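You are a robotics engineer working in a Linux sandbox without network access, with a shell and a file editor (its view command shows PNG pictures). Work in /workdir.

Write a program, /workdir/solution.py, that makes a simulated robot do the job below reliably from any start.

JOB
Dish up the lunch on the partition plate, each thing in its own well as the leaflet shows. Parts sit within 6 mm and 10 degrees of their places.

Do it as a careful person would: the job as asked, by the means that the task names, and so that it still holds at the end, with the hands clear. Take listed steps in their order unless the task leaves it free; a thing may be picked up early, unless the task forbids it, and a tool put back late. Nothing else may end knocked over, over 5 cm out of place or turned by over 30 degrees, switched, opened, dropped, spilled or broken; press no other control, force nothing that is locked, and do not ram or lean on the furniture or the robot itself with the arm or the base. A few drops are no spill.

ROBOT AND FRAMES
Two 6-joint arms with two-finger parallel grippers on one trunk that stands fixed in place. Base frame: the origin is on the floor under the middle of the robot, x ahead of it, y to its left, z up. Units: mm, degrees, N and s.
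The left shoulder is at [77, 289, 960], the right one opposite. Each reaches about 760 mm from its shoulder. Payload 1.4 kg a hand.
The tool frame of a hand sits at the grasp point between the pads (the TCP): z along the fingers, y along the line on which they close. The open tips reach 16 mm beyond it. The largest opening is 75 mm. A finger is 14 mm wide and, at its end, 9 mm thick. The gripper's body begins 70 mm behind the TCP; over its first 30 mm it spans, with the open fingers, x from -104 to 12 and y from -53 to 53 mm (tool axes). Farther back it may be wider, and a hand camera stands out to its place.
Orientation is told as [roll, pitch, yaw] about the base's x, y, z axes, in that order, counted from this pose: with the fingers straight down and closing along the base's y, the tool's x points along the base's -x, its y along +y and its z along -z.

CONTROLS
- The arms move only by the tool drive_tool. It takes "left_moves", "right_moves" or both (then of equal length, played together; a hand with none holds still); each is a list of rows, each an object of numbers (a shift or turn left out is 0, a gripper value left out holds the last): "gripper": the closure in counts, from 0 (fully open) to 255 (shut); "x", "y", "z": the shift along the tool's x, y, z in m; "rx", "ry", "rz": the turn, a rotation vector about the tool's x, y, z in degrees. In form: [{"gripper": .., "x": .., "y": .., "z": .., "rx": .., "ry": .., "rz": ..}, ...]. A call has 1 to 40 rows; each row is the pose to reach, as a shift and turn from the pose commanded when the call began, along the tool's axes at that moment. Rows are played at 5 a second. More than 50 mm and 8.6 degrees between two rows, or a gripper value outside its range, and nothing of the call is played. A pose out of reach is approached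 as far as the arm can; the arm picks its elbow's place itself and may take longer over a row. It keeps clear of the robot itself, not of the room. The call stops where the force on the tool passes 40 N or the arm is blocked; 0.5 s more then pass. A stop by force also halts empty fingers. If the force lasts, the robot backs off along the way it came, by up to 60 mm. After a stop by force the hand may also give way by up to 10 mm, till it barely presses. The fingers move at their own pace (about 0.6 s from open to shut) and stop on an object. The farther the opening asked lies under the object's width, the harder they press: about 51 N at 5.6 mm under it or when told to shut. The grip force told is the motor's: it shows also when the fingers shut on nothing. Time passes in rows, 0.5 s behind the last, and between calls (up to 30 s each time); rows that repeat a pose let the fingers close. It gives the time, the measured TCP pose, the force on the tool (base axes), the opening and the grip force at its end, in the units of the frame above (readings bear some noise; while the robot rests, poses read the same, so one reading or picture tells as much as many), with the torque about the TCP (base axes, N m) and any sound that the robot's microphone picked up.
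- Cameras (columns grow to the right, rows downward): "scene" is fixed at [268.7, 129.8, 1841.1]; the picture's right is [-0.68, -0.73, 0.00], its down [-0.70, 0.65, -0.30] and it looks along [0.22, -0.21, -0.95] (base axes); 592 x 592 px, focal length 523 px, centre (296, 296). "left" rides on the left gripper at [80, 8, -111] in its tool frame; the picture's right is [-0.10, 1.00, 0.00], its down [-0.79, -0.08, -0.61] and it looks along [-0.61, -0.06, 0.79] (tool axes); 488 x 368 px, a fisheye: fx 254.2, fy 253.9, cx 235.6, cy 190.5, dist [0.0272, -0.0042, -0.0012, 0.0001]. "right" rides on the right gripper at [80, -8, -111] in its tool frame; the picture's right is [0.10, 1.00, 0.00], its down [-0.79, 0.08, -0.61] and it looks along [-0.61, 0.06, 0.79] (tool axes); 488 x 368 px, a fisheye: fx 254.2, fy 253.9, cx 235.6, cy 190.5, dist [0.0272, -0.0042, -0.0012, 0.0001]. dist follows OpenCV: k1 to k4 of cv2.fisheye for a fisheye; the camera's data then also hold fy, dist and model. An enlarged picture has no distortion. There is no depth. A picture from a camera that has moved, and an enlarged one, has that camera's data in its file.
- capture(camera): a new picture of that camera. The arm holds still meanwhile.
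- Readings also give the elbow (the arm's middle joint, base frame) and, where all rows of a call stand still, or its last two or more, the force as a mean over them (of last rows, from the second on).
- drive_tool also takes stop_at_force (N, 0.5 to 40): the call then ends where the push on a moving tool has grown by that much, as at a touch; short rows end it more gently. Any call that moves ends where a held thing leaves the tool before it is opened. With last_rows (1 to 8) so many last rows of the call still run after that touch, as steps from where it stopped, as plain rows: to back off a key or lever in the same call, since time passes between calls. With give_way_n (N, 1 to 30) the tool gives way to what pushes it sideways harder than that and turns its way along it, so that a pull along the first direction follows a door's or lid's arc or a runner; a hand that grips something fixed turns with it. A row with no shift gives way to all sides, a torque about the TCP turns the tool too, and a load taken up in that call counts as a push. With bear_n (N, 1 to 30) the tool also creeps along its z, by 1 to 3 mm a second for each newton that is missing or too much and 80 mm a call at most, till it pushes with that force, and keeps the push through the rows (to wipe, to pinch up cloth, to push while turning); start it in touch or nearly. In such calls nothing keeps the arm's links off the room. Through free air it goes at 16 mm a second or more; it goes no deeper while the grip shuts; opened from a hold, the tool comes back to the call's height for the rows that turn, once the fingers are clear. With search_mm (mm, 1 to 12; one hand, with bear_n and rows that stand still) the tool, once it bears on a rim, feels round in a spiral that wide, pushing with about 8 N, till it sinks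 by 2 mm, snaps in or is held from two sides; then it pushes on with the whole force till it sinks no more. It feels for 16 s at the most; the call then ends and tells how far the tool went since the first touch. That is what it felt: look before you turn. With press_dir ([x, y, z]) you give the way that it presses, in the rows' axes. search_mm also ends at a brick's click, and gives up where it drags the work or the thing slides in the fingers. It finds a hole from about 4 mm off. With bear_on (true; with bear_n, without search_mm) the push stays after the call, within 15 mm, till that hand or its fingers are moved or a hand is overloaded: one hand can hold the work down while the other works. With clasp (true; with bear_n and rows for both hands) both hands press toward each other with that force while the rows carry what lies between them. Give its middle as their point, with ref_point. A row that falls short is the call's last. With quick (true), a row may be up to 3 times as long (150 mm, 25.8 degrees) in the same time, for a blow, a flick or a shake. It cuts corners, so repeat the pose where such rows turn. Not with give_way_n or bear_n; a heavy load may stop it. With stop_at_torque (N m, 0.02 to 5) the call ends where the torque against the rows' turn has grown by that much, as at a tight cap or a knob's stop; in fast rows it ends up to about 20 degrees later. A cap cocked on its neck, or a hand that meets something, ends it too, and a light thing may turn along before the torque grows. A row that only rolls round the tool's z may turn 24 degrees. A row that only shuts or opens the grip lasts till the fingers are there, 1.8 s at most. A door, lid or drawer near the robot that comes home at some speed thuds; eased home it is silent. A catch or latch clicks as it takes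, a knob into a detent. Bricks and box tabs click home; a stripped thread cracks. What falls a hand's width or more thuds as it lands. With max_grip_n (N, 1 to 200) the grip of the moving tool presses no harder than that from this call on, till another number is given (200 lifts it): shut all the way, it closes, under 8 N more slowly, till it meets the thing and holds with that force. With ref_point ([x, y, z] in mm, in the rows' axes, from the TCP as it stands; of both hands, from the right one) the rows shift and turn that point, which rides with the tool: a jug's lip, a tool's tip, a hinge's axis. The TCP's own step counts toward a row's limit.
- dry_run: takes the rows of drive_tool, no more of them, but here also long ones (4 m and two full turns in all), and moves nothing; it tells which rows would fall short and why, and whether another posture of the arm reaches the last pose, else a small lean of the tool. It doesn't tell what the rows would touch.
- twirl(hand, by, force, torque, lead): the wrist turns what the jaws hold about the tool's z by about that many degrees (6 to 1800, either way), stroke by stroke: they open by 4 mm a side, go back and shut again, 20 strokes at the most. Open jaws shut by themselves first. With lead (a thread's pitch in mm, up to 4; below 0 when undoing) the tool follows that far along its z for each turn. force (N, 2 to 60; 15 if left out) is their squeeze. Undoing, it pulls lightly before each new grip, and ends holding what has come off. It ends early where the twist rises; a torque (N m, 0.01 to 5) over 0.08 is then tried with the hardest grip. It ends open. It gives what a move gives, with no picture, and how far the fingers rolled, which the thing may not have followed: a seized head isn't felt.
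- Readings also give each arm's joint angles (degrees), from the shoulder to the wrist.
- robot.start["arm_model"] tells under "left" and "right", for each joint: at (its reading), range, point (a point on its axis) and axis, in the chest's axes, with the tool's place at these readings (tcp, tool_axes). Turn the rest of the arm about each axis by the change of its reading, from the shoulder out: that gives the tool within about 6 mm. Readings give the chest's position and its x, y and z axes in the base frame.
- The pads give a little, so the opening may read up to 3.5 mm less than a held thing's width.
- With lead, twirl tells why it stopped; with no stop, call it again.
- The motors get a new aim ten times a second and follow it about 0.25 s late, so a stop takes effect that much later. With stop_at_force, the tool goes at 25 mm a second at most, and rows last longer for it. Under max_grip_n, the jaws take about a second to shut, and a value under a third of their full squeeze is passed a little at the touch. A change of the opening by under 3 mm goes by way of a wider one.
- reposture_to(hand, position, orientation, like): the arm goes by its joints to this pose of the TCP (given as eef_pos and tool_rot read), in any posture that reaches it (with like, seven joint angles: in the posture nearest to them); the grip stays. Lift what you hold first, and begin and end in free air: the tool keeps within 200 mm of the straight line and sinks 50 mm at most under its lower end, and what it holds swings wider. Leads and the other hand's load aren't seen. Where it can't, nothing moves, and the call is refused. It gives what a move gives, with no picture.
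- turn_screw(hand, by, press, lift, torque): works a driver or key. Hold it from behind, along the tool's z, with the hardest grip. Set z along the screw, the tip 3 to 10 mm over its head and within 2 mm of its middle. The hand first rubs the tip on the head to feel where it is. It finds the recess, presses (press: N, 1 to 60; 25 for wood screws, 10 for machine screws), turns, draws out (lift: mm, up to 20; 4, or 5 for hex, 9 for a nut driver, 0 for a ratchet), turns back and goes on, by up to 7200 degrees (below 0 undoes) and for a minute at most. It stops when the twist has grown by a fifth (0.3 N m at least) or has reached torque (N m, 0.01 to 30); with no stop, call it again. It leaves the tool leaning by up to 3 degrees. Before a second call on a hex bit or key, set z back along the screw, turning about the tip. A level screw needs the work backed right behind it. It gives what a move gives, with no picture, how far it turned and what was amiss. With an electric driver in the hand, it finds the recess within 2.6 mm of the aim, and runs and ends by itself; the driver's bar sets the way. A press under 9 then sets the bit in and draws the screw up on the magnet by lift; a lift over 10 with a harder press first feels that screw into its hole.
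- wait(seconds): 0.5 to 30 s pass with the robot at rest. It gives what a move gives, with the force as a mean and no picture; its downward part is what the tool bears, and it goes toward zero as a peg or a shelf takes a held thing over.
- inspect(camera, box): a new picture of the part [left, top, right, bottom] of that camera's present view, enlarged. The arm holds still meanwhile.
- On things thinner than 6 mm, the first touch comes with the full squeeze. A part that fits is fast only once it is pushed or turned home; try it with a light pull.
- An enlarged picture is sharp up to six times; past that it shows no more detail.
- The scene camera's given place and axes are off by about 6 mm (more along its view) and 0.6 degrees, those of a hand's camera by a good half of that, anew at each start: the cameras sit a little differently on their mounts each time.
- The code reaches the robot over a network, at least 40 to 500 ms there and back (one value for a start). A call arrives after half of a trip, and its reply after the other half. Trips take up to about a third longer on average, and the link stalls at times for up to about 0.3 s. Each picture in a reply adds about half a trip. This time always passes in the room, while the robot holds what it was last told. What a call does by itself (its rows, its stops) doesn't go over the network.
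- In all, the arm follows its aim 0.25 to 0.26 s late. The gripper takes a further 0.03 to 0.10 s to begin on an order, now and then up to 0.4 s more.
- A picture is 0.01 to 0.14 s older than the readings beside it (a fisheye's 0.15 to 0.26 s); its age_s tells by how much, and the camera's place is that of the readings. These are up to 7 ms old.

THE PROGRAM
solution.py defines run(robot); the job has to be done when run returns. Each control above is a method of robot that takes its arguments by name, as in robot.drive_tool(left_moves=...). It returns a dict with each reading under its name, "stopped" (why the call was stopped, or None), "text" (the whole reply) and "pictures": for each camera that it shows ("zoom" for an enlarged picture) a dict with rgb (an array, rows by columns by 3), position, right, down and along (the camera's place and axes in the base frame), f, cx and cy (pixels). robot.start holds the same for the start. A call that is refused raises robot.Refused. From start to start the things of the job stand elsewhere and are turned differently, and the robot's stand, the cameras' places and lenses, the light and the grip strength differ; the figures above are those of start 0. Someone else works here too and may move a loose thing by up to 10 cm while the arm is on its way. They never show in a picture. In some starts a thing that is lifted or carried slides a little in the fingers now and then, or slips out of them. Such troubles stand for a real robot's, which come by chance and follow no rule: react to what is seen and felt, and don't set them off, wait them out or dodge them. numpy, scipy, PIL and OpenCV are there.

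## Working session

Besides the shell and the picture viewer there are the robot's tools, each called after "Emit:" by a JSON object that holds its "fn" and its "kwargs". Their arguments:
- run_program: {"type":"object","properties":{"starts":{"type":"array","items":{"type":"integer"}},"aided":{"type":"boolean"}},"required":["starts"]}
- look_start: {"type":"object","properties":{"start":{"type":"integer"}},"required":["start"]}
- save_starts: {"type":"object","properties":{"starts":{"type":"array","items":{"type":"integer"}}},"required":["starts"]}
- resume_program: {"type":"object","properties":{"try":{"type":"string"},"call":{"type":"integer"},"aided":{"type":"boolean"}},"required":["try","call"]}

Start 0 reads:
clock: 0.0
left_eef_pos: [320.8, 93.5, 967.7]
left_tool_rot: [-0.3, 0.0, -0.1]
left_contact_force: [-0.4, 0.9, -0.2]
left_torque: [0.02, 0.02, -0.02]
left_grip_width: 75.0
left_grasp_force: 0.0
left_joint angles: [34.0, 21.1, 0.0, 82.3, 76.4, 89.8, 33.9]
left_elbow: [156.6, 237.2, 1207.0]
right_eef_pos: [233.9, -489.3, 996.1]
right_tool_rot: [-0.4, 0.2, 0.5]
right_contact_force: [0.6, -0.3, 1.0]
right_torque: [0.01, 0.01, -0.02]
right_grip_width: 74.8
right_grasp_force: 0.0
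right_joint angles: [-40.7, 3.5, 0.0, 97.4, 79.0, 90.5, -41.2]
right_elbow: [85.5, -324.2, 1228.2]
chest position: [0.1, 0.1, 960.0]
chest axes: [[1.0, 0.0, 0.0], [0.0, 1.0, 0.0], [0.0, 0.0, 1.0]]
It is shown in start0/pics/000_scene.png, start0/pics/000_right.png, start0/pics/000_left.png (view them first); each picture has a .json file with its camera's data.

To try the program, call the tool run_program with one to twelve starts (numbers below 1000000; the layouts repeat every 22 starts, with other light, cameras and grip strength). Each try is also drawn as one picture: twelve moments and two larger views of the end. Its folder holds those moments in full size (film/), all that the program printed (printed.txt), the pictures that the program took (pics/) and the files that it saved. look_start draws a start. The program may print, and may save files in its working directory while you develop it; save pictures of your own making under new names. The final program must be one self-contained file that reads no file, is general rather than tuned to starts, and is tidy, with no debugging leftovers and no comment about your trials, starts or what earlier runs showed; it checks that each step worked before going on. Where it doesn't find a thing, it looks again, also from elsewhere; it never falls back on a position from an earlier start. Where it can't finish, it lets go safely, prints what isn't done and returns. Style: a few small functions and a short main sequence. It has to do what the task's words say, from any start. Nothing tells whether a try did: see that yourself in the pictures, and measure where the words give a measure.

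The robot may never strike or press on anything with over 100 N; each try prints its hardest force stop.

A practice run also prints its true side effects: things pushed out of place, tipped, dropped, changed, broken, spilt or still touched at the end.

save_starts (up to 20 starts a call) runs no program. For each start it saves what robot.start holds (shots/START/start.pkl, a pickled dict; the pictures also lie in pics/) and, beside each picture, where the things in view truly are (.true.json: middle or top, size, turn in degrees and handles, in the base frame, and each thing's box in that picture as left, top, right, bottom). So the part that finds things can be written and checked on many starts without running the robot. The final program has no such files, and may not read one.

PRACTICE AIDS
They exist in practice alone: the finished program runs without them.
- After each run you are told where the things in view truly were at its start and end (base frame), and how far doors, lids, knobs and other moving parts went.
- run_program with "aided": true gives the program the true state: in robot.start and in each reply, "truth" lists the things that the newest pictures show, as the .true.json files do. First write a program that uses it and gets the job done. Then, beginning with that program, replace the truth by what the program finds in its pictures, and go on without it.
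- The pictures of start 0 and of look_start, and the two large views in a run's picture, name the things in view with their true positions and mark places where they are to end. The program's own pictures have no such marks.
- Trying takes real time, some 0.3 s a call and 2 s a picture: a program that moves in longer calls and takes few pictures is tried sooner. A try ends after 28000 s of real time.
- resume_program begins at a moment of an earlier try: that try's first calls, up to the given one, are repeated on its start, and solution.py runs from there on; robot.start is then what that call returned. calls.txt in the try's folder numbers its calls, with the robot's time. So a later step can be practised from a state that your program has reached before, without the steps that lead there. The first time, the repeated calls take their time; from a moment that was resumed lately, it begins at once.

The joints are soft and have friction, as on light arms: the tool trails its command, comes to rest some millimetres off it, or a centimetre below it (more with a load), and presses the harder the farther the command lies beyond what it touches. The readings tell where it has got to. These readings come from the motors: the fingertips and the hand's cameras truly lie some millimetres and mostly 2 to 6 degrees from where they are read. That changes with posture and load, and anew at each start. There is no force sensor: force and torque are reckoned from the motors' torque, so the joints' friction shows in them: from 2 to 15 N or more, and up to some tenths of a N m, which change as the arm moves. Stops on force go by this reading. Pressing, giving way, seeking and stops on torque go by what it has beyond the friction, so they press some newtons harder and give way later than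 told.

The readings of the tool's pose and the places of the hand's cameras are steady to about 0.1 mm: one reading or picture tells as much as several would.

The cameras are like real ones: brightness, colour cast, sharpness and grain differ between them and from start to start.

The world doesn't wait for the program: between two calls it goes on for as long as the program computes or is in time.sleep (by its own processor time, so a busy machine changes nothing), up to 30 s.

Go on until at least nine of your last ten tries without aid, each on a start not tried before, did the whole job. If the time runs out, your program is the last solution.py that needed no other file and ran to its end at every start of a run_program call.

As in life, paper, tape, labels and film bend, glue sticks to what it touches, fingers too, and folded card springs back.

```bash
cd /workdir; ls -laR . | head -50; cat start0/pics/*.json; nproc; free -g
```

```text
.:
total 16
drwxr-xr-x  4 agent agent 4096 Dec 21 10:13 .
drwxr-xr-x 22 root  root  4096 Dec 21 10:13 ..
drwxr-xr-x  2 agent agent 4096 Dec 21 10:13 pics
drwxr-xr-x  3 agent agent 4096 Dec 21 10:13 start0

./pics:
total 8
drwxr-xr-x 2 agent agent 4096 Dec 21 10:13 .
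drwxr-xr-x 4 agent agent 4096 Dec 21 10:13 ..

./start0:
total 12
drwxr-xr-x 3 agent agent 4096 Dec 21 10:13 .
drwxr-xr-x 4 agent agent 4096 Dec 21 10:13 ..
drwxr-xr-x 2 agent agent 4096 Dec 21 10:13 pics

./start0/pics:
total 980
drwxr-xr-x 2 agent agent   4096 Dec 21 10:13 .
drwxr-xr-x 3 agent agent   4096 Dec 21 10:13 ..
-rw-r--r-- 1 agent agent    274 Jan  1  1970 000_left.json
-rw-r--r-- 1 agent agent 228536 Jan  1  1970 000_left.png
-rw-r--r-- 1 agent agent    275 Jan  1  1970 000_right.json
-rw-r--r-- 1 agent agent 229727 Jan  1  1970 000_right.png
-rw-r--r-- 1 agent agent    196 Jan  1  1970 000_scene.json
-rw-r--r-- 1 agent agent 517754 Jan  1  1970 000_scene.png
{"position": [240.1, 103.2, 1077.5], "right": [0.0993, 0.9951, -0.0068], "down": [0.7873, -0.0744, 0.6121], "along": [0.6085, -0.0661, -0.7908], "f": 254.2, "cx": 235.6, "cy": 190.5, "fy": 253.9, "dist": [0.0272, -0.0042, -0.0012, 0.0001], "model": "fisheye", "age_s": 0.24}{"position": [153.8, -497.1, 1106.9], "right": [-0.1066, 0.9943, -0.0081], "down": [0.7891, 0.0895, 0.6076], "along": [0.6048, 0.0584, -0.7942], "f": 254.2, "cx": 235.6, "cy": 190.5, "fy": 253.9, "dist": [0.0272, -0.0042, -0.0012, 0.0001], "model": "fisheye", "age_s": 0.179}{"position": [268.7, 129.8, 1841.1], "right": [-0.6814, -0.7319, 0.0], "down": [-0.6975, 0.6493, -0.3033], "along": [0.222, -0.2067, -0.9529], "f": 523.0, "cx": 296.0, "cy": 296.0, "age_s": 0.069}2
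               total        used        free      shared  buff/cache   available
Mem:               3           0           3           0           0           3
Swap:              0           0           0
```

View /workdir/start0/pics/000_scene.png

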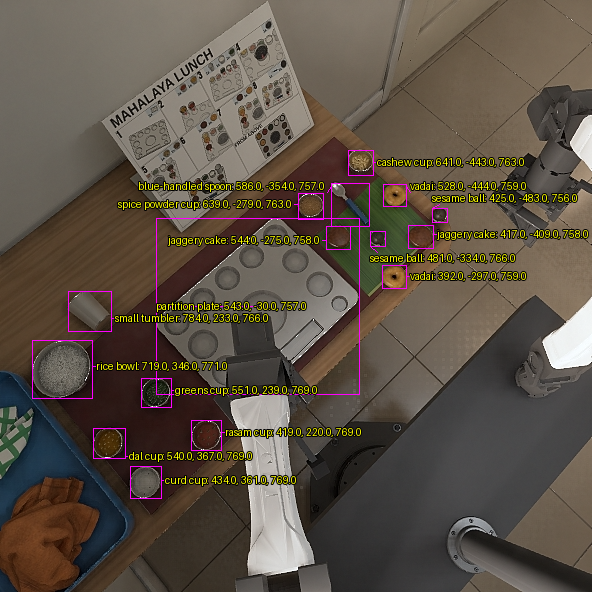

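View /workdir/start0/pics/000_right.png

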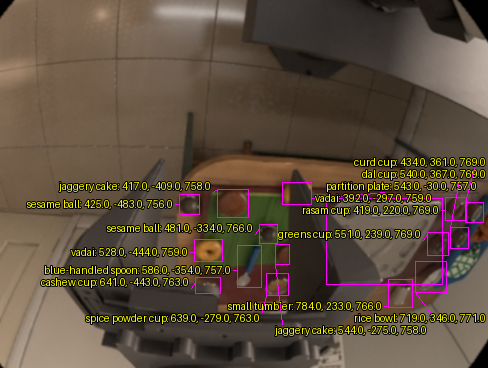

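View /workdir/start0/pics/000_left.png

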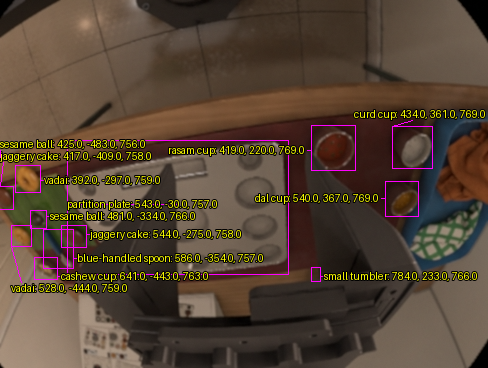

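Emit:
{"fn": "save_starts", "kwargs": {"starts": [0,1,2,3,4,5,6,7,8,9,10,11,12,13,14,15,16,17,18,19]}}

```text
shots/0: start.pkl, pics/000_scene.true.json, pics/000_right.true.json, pics/000_left.true.json
shots/1: start.pkl, pics/000_scene.true.json, pics/000_right.true.json, pics/000_left.true.json
shots/2: start.pkl, pics/000_scene.true.json, pics/000_right.true.json, pics/000_left.true.json
shots/3: start.pkl, pics/000_scene.true.json, pics/000_right.true.json, pics/000_left.true.json
shots/4: start.pkl, pics/000_scene.true.json, pics/000_right.true.json, pics/000_left.true.json
shots/5: start.pkl, pics/000_scene.true.json, pics/000_right.true.json, pics/000_left.true.json
shots/6: start.pkl, pics/000_scene.true.json, pics/000_right.true.json, pics/000_left.true.json
shots/7: start.pkl, pics/000_scene.true.json, pics/000_right.true.json, pics/000_left.true.json
shots/8: start.pkl, pics/000_scene.true.json, pics/000_right.true.json, pics/000_left.true.json
shots/9: start.pkl, pics/000_scene.true.json, pics/000_right.true.json, pics/000_left.true.json
shots/10: start.pkl, pics/000_scene.true.json, pics/000_right.true.json, pics/000_left.true.json
shots/11: start.pkl, pics/000_scene.true.json, pics/000_right.true.json, pics/000_left.true.json
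shots/12: start.pkl, pics/000_scene.true.json, pics/000_right.true.json, pics/000_left.true.json
shots/13: start.pkl, pics/000_scene.true.json, pics/000_right.true.json, pics/000_left.true.json
shots/14: start.pkl, pics/000_scene.true.json, pics/000_right.true.json, pics/000_left.true.json
shots/15: start.pkl, pics/000_scene.true.json, pics/000_right.true.json, pics/000_left.true.json
shots/16: start.pkl, pics/000_scene.true.json, pics/000_right.true.json, pics/000_left.true.json
shots/17: start.pkl, pics/000_scene.true.json, pics/000_right.true.json, pics/000_left.true.json
shots/18: start.pkl, pics/000_scene.true.json, pics/000_right.true.json, pics/000_left.true.json
shots/19: start.pkl, pics/000_scene.true.json, pics/000_right.true.json, pics/000_left.true.json
```

Emit:
{"fn": "look_start", "kwargs": {"start": 1}}

```text
clock: 0.0
left_eef_pos: [302.0, 144.1, 993.9]
left_tool_rot: [0.1, -0.1, -0.1]
left_contact_force: [-0.2, 0.0, 0.1]
left_torque: [0.01, 0.01, 0.0]
left_grip_width: 74.9
left_grasp_force: 0.0
left_joint angles: [28.7, 11.8, 0.0, 88.4, 79.8, 90.1, 28.6]
left_elbow: [127.5, 264.6, 1218.6]
right_eef_pos: [299.3, -148.3, 968.4]
right_tool_rot: [0.2, 0.0, 0.2]
right_contact_force: [-0.6, -0.8, -0.7]
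right_torque: [0.0, 0.03, 0.02]
right_grip_width: 75.0
right_grasp_force: 0.0
right_joint angles: [28.1, 10.6, 0.0, 95.6, 73.7, 89.8, 27.9]
right_elbow: [120.4, -266.3, 1219.0]
chest position: [-0.1, -0.1, 960.0]
chest axes: [[1.0, 0.0004, 0.0], [-0.0004, 1.0, 0.0], [0.0, 0.0, 1.0]]
pictures: runs/002_start1/pics/000_scene.png, runs/002_start1/pics/000_right.png, runs/002_start1/pics/000_left.png
```

```bash
cd /workdir; ls -R shots/0 runs; cat shots/0/pics/000_scene.true.json; python3 -c "
import pickle
d=pickle.load(open('shots/0/start.pkl','rb'))
for k,v in d.items():
    if k=='pictures':
        for c,p in v.items(): print(c,{a:(b if a!='rgb' else b.shape) for a,b in p.items()})
    else: print(k,v)
"; python3 -c "import cv2,scipy,numpy,sys;print(cv2.__version__,scipy.__version__,numpy.__version__,sys.version)"; pip list 2>/dev/null
```

```text
runs:
002_start1

runs/002_start1:
pics

runs/002_start1/pics:
000_left.json
000_left.png
000_right.json
000_right.png
000_scene.json
000_scene.png

shots/0:
pics
start.pkl

shots/0/pics:
000_left.json
000_left.png
000_left.true.json
000_right.json
000_right.png
000_right.true.json
000_scene.json
000_scene.png
000_scene.true.json
{"time_s": 0.0, "things": [{"name": "partition plate", "centre": [543.0, -30.0, 757.0], "size": [360.0, 270.0, 14.0], "yaw": -90.0, "tilt": 0, "foot_top_z": [750.0, 764.0], "box": [156, 218, 359, 394]}, {"name": "dal cup", "centre": [540.0, 367.0, 769.0], "size": [57.0, 56.0, 38.0], "yaw": 5.0, "tilt": 0, "foot_top_z": [750.0, 788.0], "box": [93, 428, 125, 458]}, {"name": "rasam cup", "centre": [419.0, 220.0, 769.0], "size": [57.0, 56.0, 38.0], "yaw": 176.0, "tilt": 0, "foot_top_z": [750.0, 788.0], "box": [191, 420, 221, 450]}, {"name": "greens cup", "centre": [551.0, 239.0, 769.0], "size": [57.0,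 56.0, 38.0], "yaw": -99.0, "tilt": 0, "foot_top_z": [750.0, 788.0], "box": [141, 378, 171, 407]}, {"name": "curd cup", "centre": [434.0, 361.0, 769.0], "size": [57.0, 56.0, 38.0], "yaw": -113.0, "tilt": 0, "foot_top_z": [750.0, 788.0], "box": [130, 466, 161, 498]}, {"name": "small tumbler", "centre": [784.0, 233.0, 766.0], "size": [58.0, 57.0, 75.0], "yaw": -43.0, "tilt": 85, "foot_top_z": [731.0, 800.0], "box": [68, 291, 111, 331]}, {"name": "rice bowl", "centre": [719.0, 346.0, 771.0], "size": [116.0, 113.0, 42.0], "yaw": -173.0, "tilt": 0, "foot_top_z": [750.0, 792.0], "box": [32, 340, 92, 398]}, {"name": "spice powder cup", "centre": [639.0, -279.0, 763.0], "size": [58.0, 57.0, 26.0], "yaw": -90.0, "tilt": 0, "foot_top_z": [750.0, 776.0], "box": [298, 193, 323, 219]}, {"name": "cashew cup", "centre": [641.0, -443.0, 763.0], "size": [58.0, 57.0, 26.0], "yaw": 130.0, "tilt": 0, "foot_top_z": [750.0, 776.0], "box": [348, 150, 373, 175]}, {"name": "vadai", "centre": [392.0, -297.0, 759.0], "size": [54.0, 51.0, 19.0], "yaw": 2.0, "tilt": 0, "foot_top_z": [750.0, 769.0], "box": [382, 265, 406, 288]}, {"name": "jaggery cake", "centre": [417.0, -409.0, 758.0], "size": [54.0, 54.0, 16.0], "yaw": -114.0, "tilt": 0, "foot_top_z": [750.0, 766.0], "box": [408, 225, 433, 248]}, {"name": "sesame ball", "centre": [425.0, -483.0, 756.0], "size": [34.0, 34.0, 32.0], "yaw": -62.0, "tilt": 0, "foot_top_z": [740.0, 772.0], "box": [432, 208, 447, 222]}, {"name": "vadai", "centre": [528.0, -444.0, 759.0], "size": [54.0, 51.0, 19.0], "yaw": 88.0, "tilt": 0, "foot_top_z": [750.0, 769.0], "box": [383, 184, 406, 206]}, {"name": "jaggery cake", "centre": [544.0, -275.0, 758.0], "size": [54.0, 54.0, 16.0], "yaw": -90.0, "tilt": 0, "foot_top_z": [750.0, 766.0], "box": [326, 226, 350, 249]}, {"name":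 "sesame ball", "centre": [481.0, -334.0, 766.0], "size": [34.0, 34.0, 32.0], "yaw": -97.0, "tilt": 0, "foot_top_z": [750.0, 782.0], "box": [370, 231, 385, 246]}, {"name": "blue-handled spoon", "centre": [586.0, -354.0, 757.0], "size": [128.0, 28.0, 15.0], "yaw": 173.0, "tilt": 0, "foot_top_z": [750.0, 765.0], "box": [331, 183, 369, 226]}]}stopped None
text clock: 0.0
left_eef_pos: [320.8, 93.5, 967.7]
left_tool_rot: [-0.3, 0.0, -0.1]
left_contact_force: [-0.4, 0.9, -0.2]
left_torque: [0.02, 0.02, -0.02]
left_grip_width: 75.0
left_grasp_force: 0.0
left_joint angles: [34.0, 21.1, 0.0, 82.3, 76.4, 89.8, 33.9]
left_elbow: [156.6, 237.2, 1207.0]
right_eef_pos: [233.9, -489.3, 996.1]
right_tool_rot: [-0.4, 0.2, 0.5]
right_contact_force: [0.6, -0.3, 1.0]
right_torque: [0.01, 0.01, -0.02]
right_grip_width: 74.8
right_grasp_force: 0.0
right_joint angles: [-40.7, 3.5, 0.0, 97.4, 79.0, 90.5, -41.2]
right_elbow: [85.5, -324.2, 1228.2]
chest position: [0.1, 0.1, 960.0]
chest axes: [[1.0, 0.0, 0.0], [0.0, 1.0, 0.0], [0.0, 0.0, 1.0]]
clock 0.0
left_eef_pos [320.8, 93.5, 967.7]
left_tool_rot [-0.3, 0.0, -0.1]
left_contact_force [-0.4, 0.9, -0.2]
left_torque [0.02, 0.02, -0.02]
left_grip_width 75.0
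left_grasp_force 0.0
left_joint angles [34.0, 21.1, 0.0, 82.3, 76.4, 89.8, 33.9]
left_elbow [156.6, 237.2, 1207.0]
right_eef_pos [233.9, -489.3, 996.1]
right_tool_rot [-0.4, 0.2, 0.5]
right_contact_force [0.6, -0.3, 1.0]
right_torque [0.01, 0.01, -0.02]
right_grip_width 74.8
right_grasp_force 0.0
right_joint angles [-40.7, 3.5, 0.0, 97.4, 79.0, 90.5, -41.2]
right_elbow [85.5, -324.2, 1228.2]
chest position [0.1, 0.1, 960.0]
chest axes [[1.0, 0.0, 0.0], [0.0, 1.0, 0.0], [0.0, 0.0, 1.0]]
scene {'position': array([ 268.7,  129.8, 1841.1]), 'right': array([-0.6814, -0.7319,  0.    ]), 'down': array([-0.6975,  0.6493, -0.3033]), 'along': array([ 0.222 , -0.2067, -0.9529]), 'f': 523.0, 'cx': 296.0, 'cy': 296.0, 'age_s': 0.069, 'rgb': (592, 592, 3)}
right {'position': array([ 153.8, -497.1, 1106.9]), 'right': array([-0.1066,  0.9943, -0.0081]), 'down': array([0.7891, 0.0895, 0.6076]), 'along': array([ 0.6048,  0.0584, -0.7942]), 'f': 254.2, 'cx': 235.6, 'cy': 190.5, 'fy': 253.9, 'dist': array([ 0.0272, -0.0042, -0.0012,  0.0001]), 'model': 'fisheye', 'age_s': 0.179, 'rgb': (368, 488, 3)}
left {'position': array([ 240.1,  103.2, 1077.5]), 'right': array([ 0.0993,  0.9951, -0.0068]), 'down': array([ 0.7873, -0.0744,  0.6121]), 'along': array([ 0.6085, -0.0661, -0.7908]), 'f': 254.2, 'cx': 235.6, 'cy': 190.5, 'fy': 253.9, 'dist': array([ 0.0272, -0.0042, -0.0012,  0.0001]), 'model': 'fisheye', 'age_s': 0.24, 'rgb': (368, 488, 3)}
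arm_model {'left': {'at': [34.03, 21.08, 0.0, 82.33, 76.38, 89.75, 33.94], 'range': [[-148.0, 173.0], [-88.0, 118.0], [0.0, 0.0], [2.0, 175.0], [-88.0, 88.0], [2.0, 178.0], [-118.0, 118.0]], 'point': [[60.0, 300.0, -40.9], [76.6, 288.8, 0.0], [76.6, 288.8, 0.0], [155.2, 235.7, 246.3], [364.3, 94.5, 247.9], [397.3, 72.3, 174.1], [364.5, 94.2, 138.6]], 'axis': [[0.0, 0.0, -1.0], [0.5596, 0.8288, 0.0], [0.0, 0.0, 0.0], [0.5596, 0.8288, 0.0], [0.5596, 0.8288, 0.0], [0.8287, -0.5596, 0.0037], [-0.0007, 0.0057, 1.0]], 'slides': [False, False, False, False, False, False, False], 'tcp': [320.6, 93.5, 7.6], 'tool_axes': [[-1.0, 0.0015, -0.0007], [0.0015, 1.0, -0.0057], [0.0007, -0.0057, -1.0]]}, 'right': {'at': [-40.65, 3.47, 0.0, 97.42, 78.99, 90.47, -41.19], 'range': [[-148.0, 173.0], [-88.0, 118.0], [0.0, 0.0], [2.0, 175.0], [-88.0, 88.0], [2.0, 178.0], [-118.0, 118.0]], 'point': [[60.0, -300.0, -40.9], [75.2, -313.0, 0.0], [75.2, -313.0, 0.0], [87.3, -323.4, 263.5], [278.5, -487.5, 276.2], [308.5, -513.4, 202.2], [278.4, -487.9, 166.9]], 'axis': [[0.0, 0.0, 1.0], [0.6514, 0.7587, 0.0], [0.0, 0.0, 0.0], [0.6514, 0.7587, 0.0], [0.6514, 0.7587, 0.0], [-0.7587, 0.6514, -0.002], [-0.0038, -0.0075, -1.0]], 'slides': [False, False, False, False, False, False, False], 'tcp': [233.9, -489.3, 36.0], 'tool_axes': [[-1.0, -0.0093, 0.0038], [-0.0094, 0.9999, -0.0075], [-0.0038, -0.0075, -1.0]]}}
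4.12.0 1.16.1 2.3.5 3.13.15 (main, Aug  5 2026, 12:25:43) [GCC 15.3.0]
```

View /workdir/runs/002_start1/pics/000_scene.png

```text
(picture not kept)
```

```bash
cd /workdir; mkdir -p tmp; cat > tmp/mont.py <<'E'
import pickle,numpy as np,cv2,json,sys
from PIL import Image
for g in range(0,20,6):
    ims=[]
    for s in range(g,min(g+6,20)):
        d=pickle.load(open(f'shots/{s}/start.pkl','rb'))
        im=d['scene']['rgb'].copy() if 'scene' in d else d['pictures']['scene']['rgb'].copy()
        im=cv2.resize(im,(592,592))
        cv2.putText(im,str(s),(10,30),0,1,(255,255,0),2)
        ims.append(im)
    while len(ims)<6: ims.append(np.zeros_like(ims[0]))
    Image.fromarray(np.vstack([np.hstack(ims[:3]),np.hstack(ims[3:])])).save(f'tmp/m{g}.png')
for s in range(20):
    d=pickle.load(open(f'shots/{s}/start.pkl','rb'))
    p=d['pictures']['scene']
    print(s,p['position'],p['along'],p['f'],p['rgb'].shape,d['pictures']['left']['f'],d['pictures']['left']['rgb'].shape,d['pictures']['left'].get('model'),d['left_eef_pos'],d['right_eef_pos'],d['chest position'])
E
python3 tmp/mont.py
```

```text
0 [ 268.7  129.8 1841.1] [ 0.222  -0.2067 -0.9529] 523.0 (592, 592, 3) 254.2 (368, 488, 3) fisheye [320.8, 93.5, 967.7] [233.9, -489.3, 996.1] [0.1, 0.1, 960.0]
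1 [-1039.6 -1282.   2016.4] [ 0.6194  0.5794 -0.5297] 813.3 (592, 592, 3) 254.2 (368, 488, 3) fisheye [302.0, 144.1, 993.9] [299.3, -148.3, 968.4] [-0.1, -0.1, 960.0]
2 [ 202.5 -343.3 1810.2] [ 0.2061  0.2422 -0.9481] 528.7 (592, 592, 3) 254.2 (368, 488, 3) fisheye [323.1, 88.5, 967.2] [339.2, -201.6, 967.3] [-0.0, -0.1, 960.0]
3 [ 250.2 -257.5 1841.2] [ 0.1953  0.2094 -0.9581] 522.2 (592, 592, 3) 254.2 (368, 488, 3) fisheye [343.5, 192.9, 967.7] [319.7, -99.2, 967.6] [0.1, 0.2, 959.9]
4 [ 128.8  133.5 1826.7] [ 0.2953 -0.1478 -0.9439] 468.1 (592, 592, 3) 254.2 (368, 488, 3) fisheye [301.7, 144.7, 967.4] [268.9, -455.5, 992.0] [-0.0, -0.1, 959.8]
5 [ -39.3  318.7 2150.1] [ 0.3179 -0.1587 -0.9347] 813.3 (592, 592, 3) 254.2 (368, 488, 3) fisheye [353.7, 223.5, 967.5] [268.9, -51.5, 991.7] [0.1, 0.1, 960.1]
6 [-213.  -946.3 2210.9] [ 0.3412  0.4892 -0.8026] 813.3 (592, 592, 3) 254.2 (368, 488, 3) fisheye [321.7, 93.4, 967.2] [356.5, -255.6, 967.5] [-0.2, -0.0, 959.9]
7 [ 102.4  403.9 2148.6] [ 0.1839 -0.2979 -0.9367] 746.0 (592, 592, 3) 254.2 (368, 488, 3) fisheye [314.3, 112.2, 995.3] [297.5, -151.2, 967.5] [0.2, -0.2, 960.0]
8 [ 158.3   97.7 1860.9] [ 0.2556 -0.1017 -0.9614] 564.5 (592, 592, 3) 254.2 (368, 488, 3) fisheye [318.8, 99.7, 967.2] [256.7, -467.3, 966.0] [0.0, -0.0, 960.2]
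9 [  163.8 -1176.2  1540.2] [ 0.1612  0.7908 -0.5904] 812.2 (592, 592, 3) 254.2 (368, 488, 3) fisheye [264.3, 69.0, 1011.4] [304.7, -250.8, 991.1] [0.0, -0.1, 960.2]
10 [ 214.3   44.7 1891.1] [ 0.2173 -0.0678 -0.9737] 476.7 (592, 592, 3) 254.2 (368, 488, 3) fisheye [342.5, 196.0, 967.4] [266.8, -456.9, 966.9] [0.0, -0.1, 960.1]
11 [  199.6 -1038.1  1636.1] [ 0.1137  0.7724 -0.6249] 718.1 (592, 592, 3) 254.2 (368, 488, 3) fisheye [305.0, 138.1, 967.2] [307.5, -131.9, 1002.6] [0.0, 0.0, 960.1]
12 [-486.7 -736.7 2255.8] [ 0.4749  0.368  -0.7994] 813.3 (592, 592, 3) 254.2 (368, 488, 3) fisheye [254.7, 98.3, 1014.3] [302.5, -141.1, 996.6] [-0.0, -0.1, 960.1]
13 [ 152.5 -958.2 1264.2] [ 0.2079  0.8692 -0.4485] 538.6 (592, 592, 3) 254.2 (368, 488, 3) fisheye [266.2, 60.9, 997.6] [327.1, -221.8, 998.4] [-0.1, 0.0, 960.1]
14 [ 159.4  178.2 1805.8] [ 0.2631 -0.2515 -0.9314] 526.3 (592, 592, 3) 254.2 (368, 488, 3) fisheye [264.5, 68.3, 1015.8] [236.5, -494.3, 966.6] [-0.3, 0.0, 960.2]
15 [ -525.7 -1014.3  2001.2] [ 0.5115  0.5496 -0.6605] 813.3 (592, 592, 3) 254.2 (368, 488, 3) fisheye [297.7, 150.2, 1015.7] [252.9, -104.4, 1017.5] [0.1, -0.0, 960.1]
16 [  37.2  -72.4 2158.3] [ 0.2475  0.0191 -0.9687] 740.6 (592, 592, 3) 254.2 (368, 488, 3) fisheye [264.6, 65.9, 967.8] [309.0, -245.8, 1013.6] [0.0, -0.1, 960.0]
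17 [ 116.7 -760.9 1448. ] [ 0.38    0.611  -0.6945] 631.3 (592, 592, 3) 254.2 (368, 488, 3) fisheye [315.8, 107.7, 967.7] [336.4, -206.0, 967.6] [-0.1, -0.0, 960.2]
18 [ 222.  -631.2 1507. ] [ 0.3194  0.6211 -0.7156] 587.1 (592, 592, 3) 254.2 (368, 488, 3) fisheye [344.5, 192.4, 967.5] [320.9, -91.8, 967.7] [0.1, 0.0, 959.9]
19 [ 170.  -322.3 1831. ] [ 0.1874  0.2196 -0.9574] 542.5 (592, 592, 3) 254.2 (368, 488, 3) fisheye [271.8, 444.7, 966.1] [307.3, -129.1, 1009.0] [0.1, 0.0, 959.9]
```

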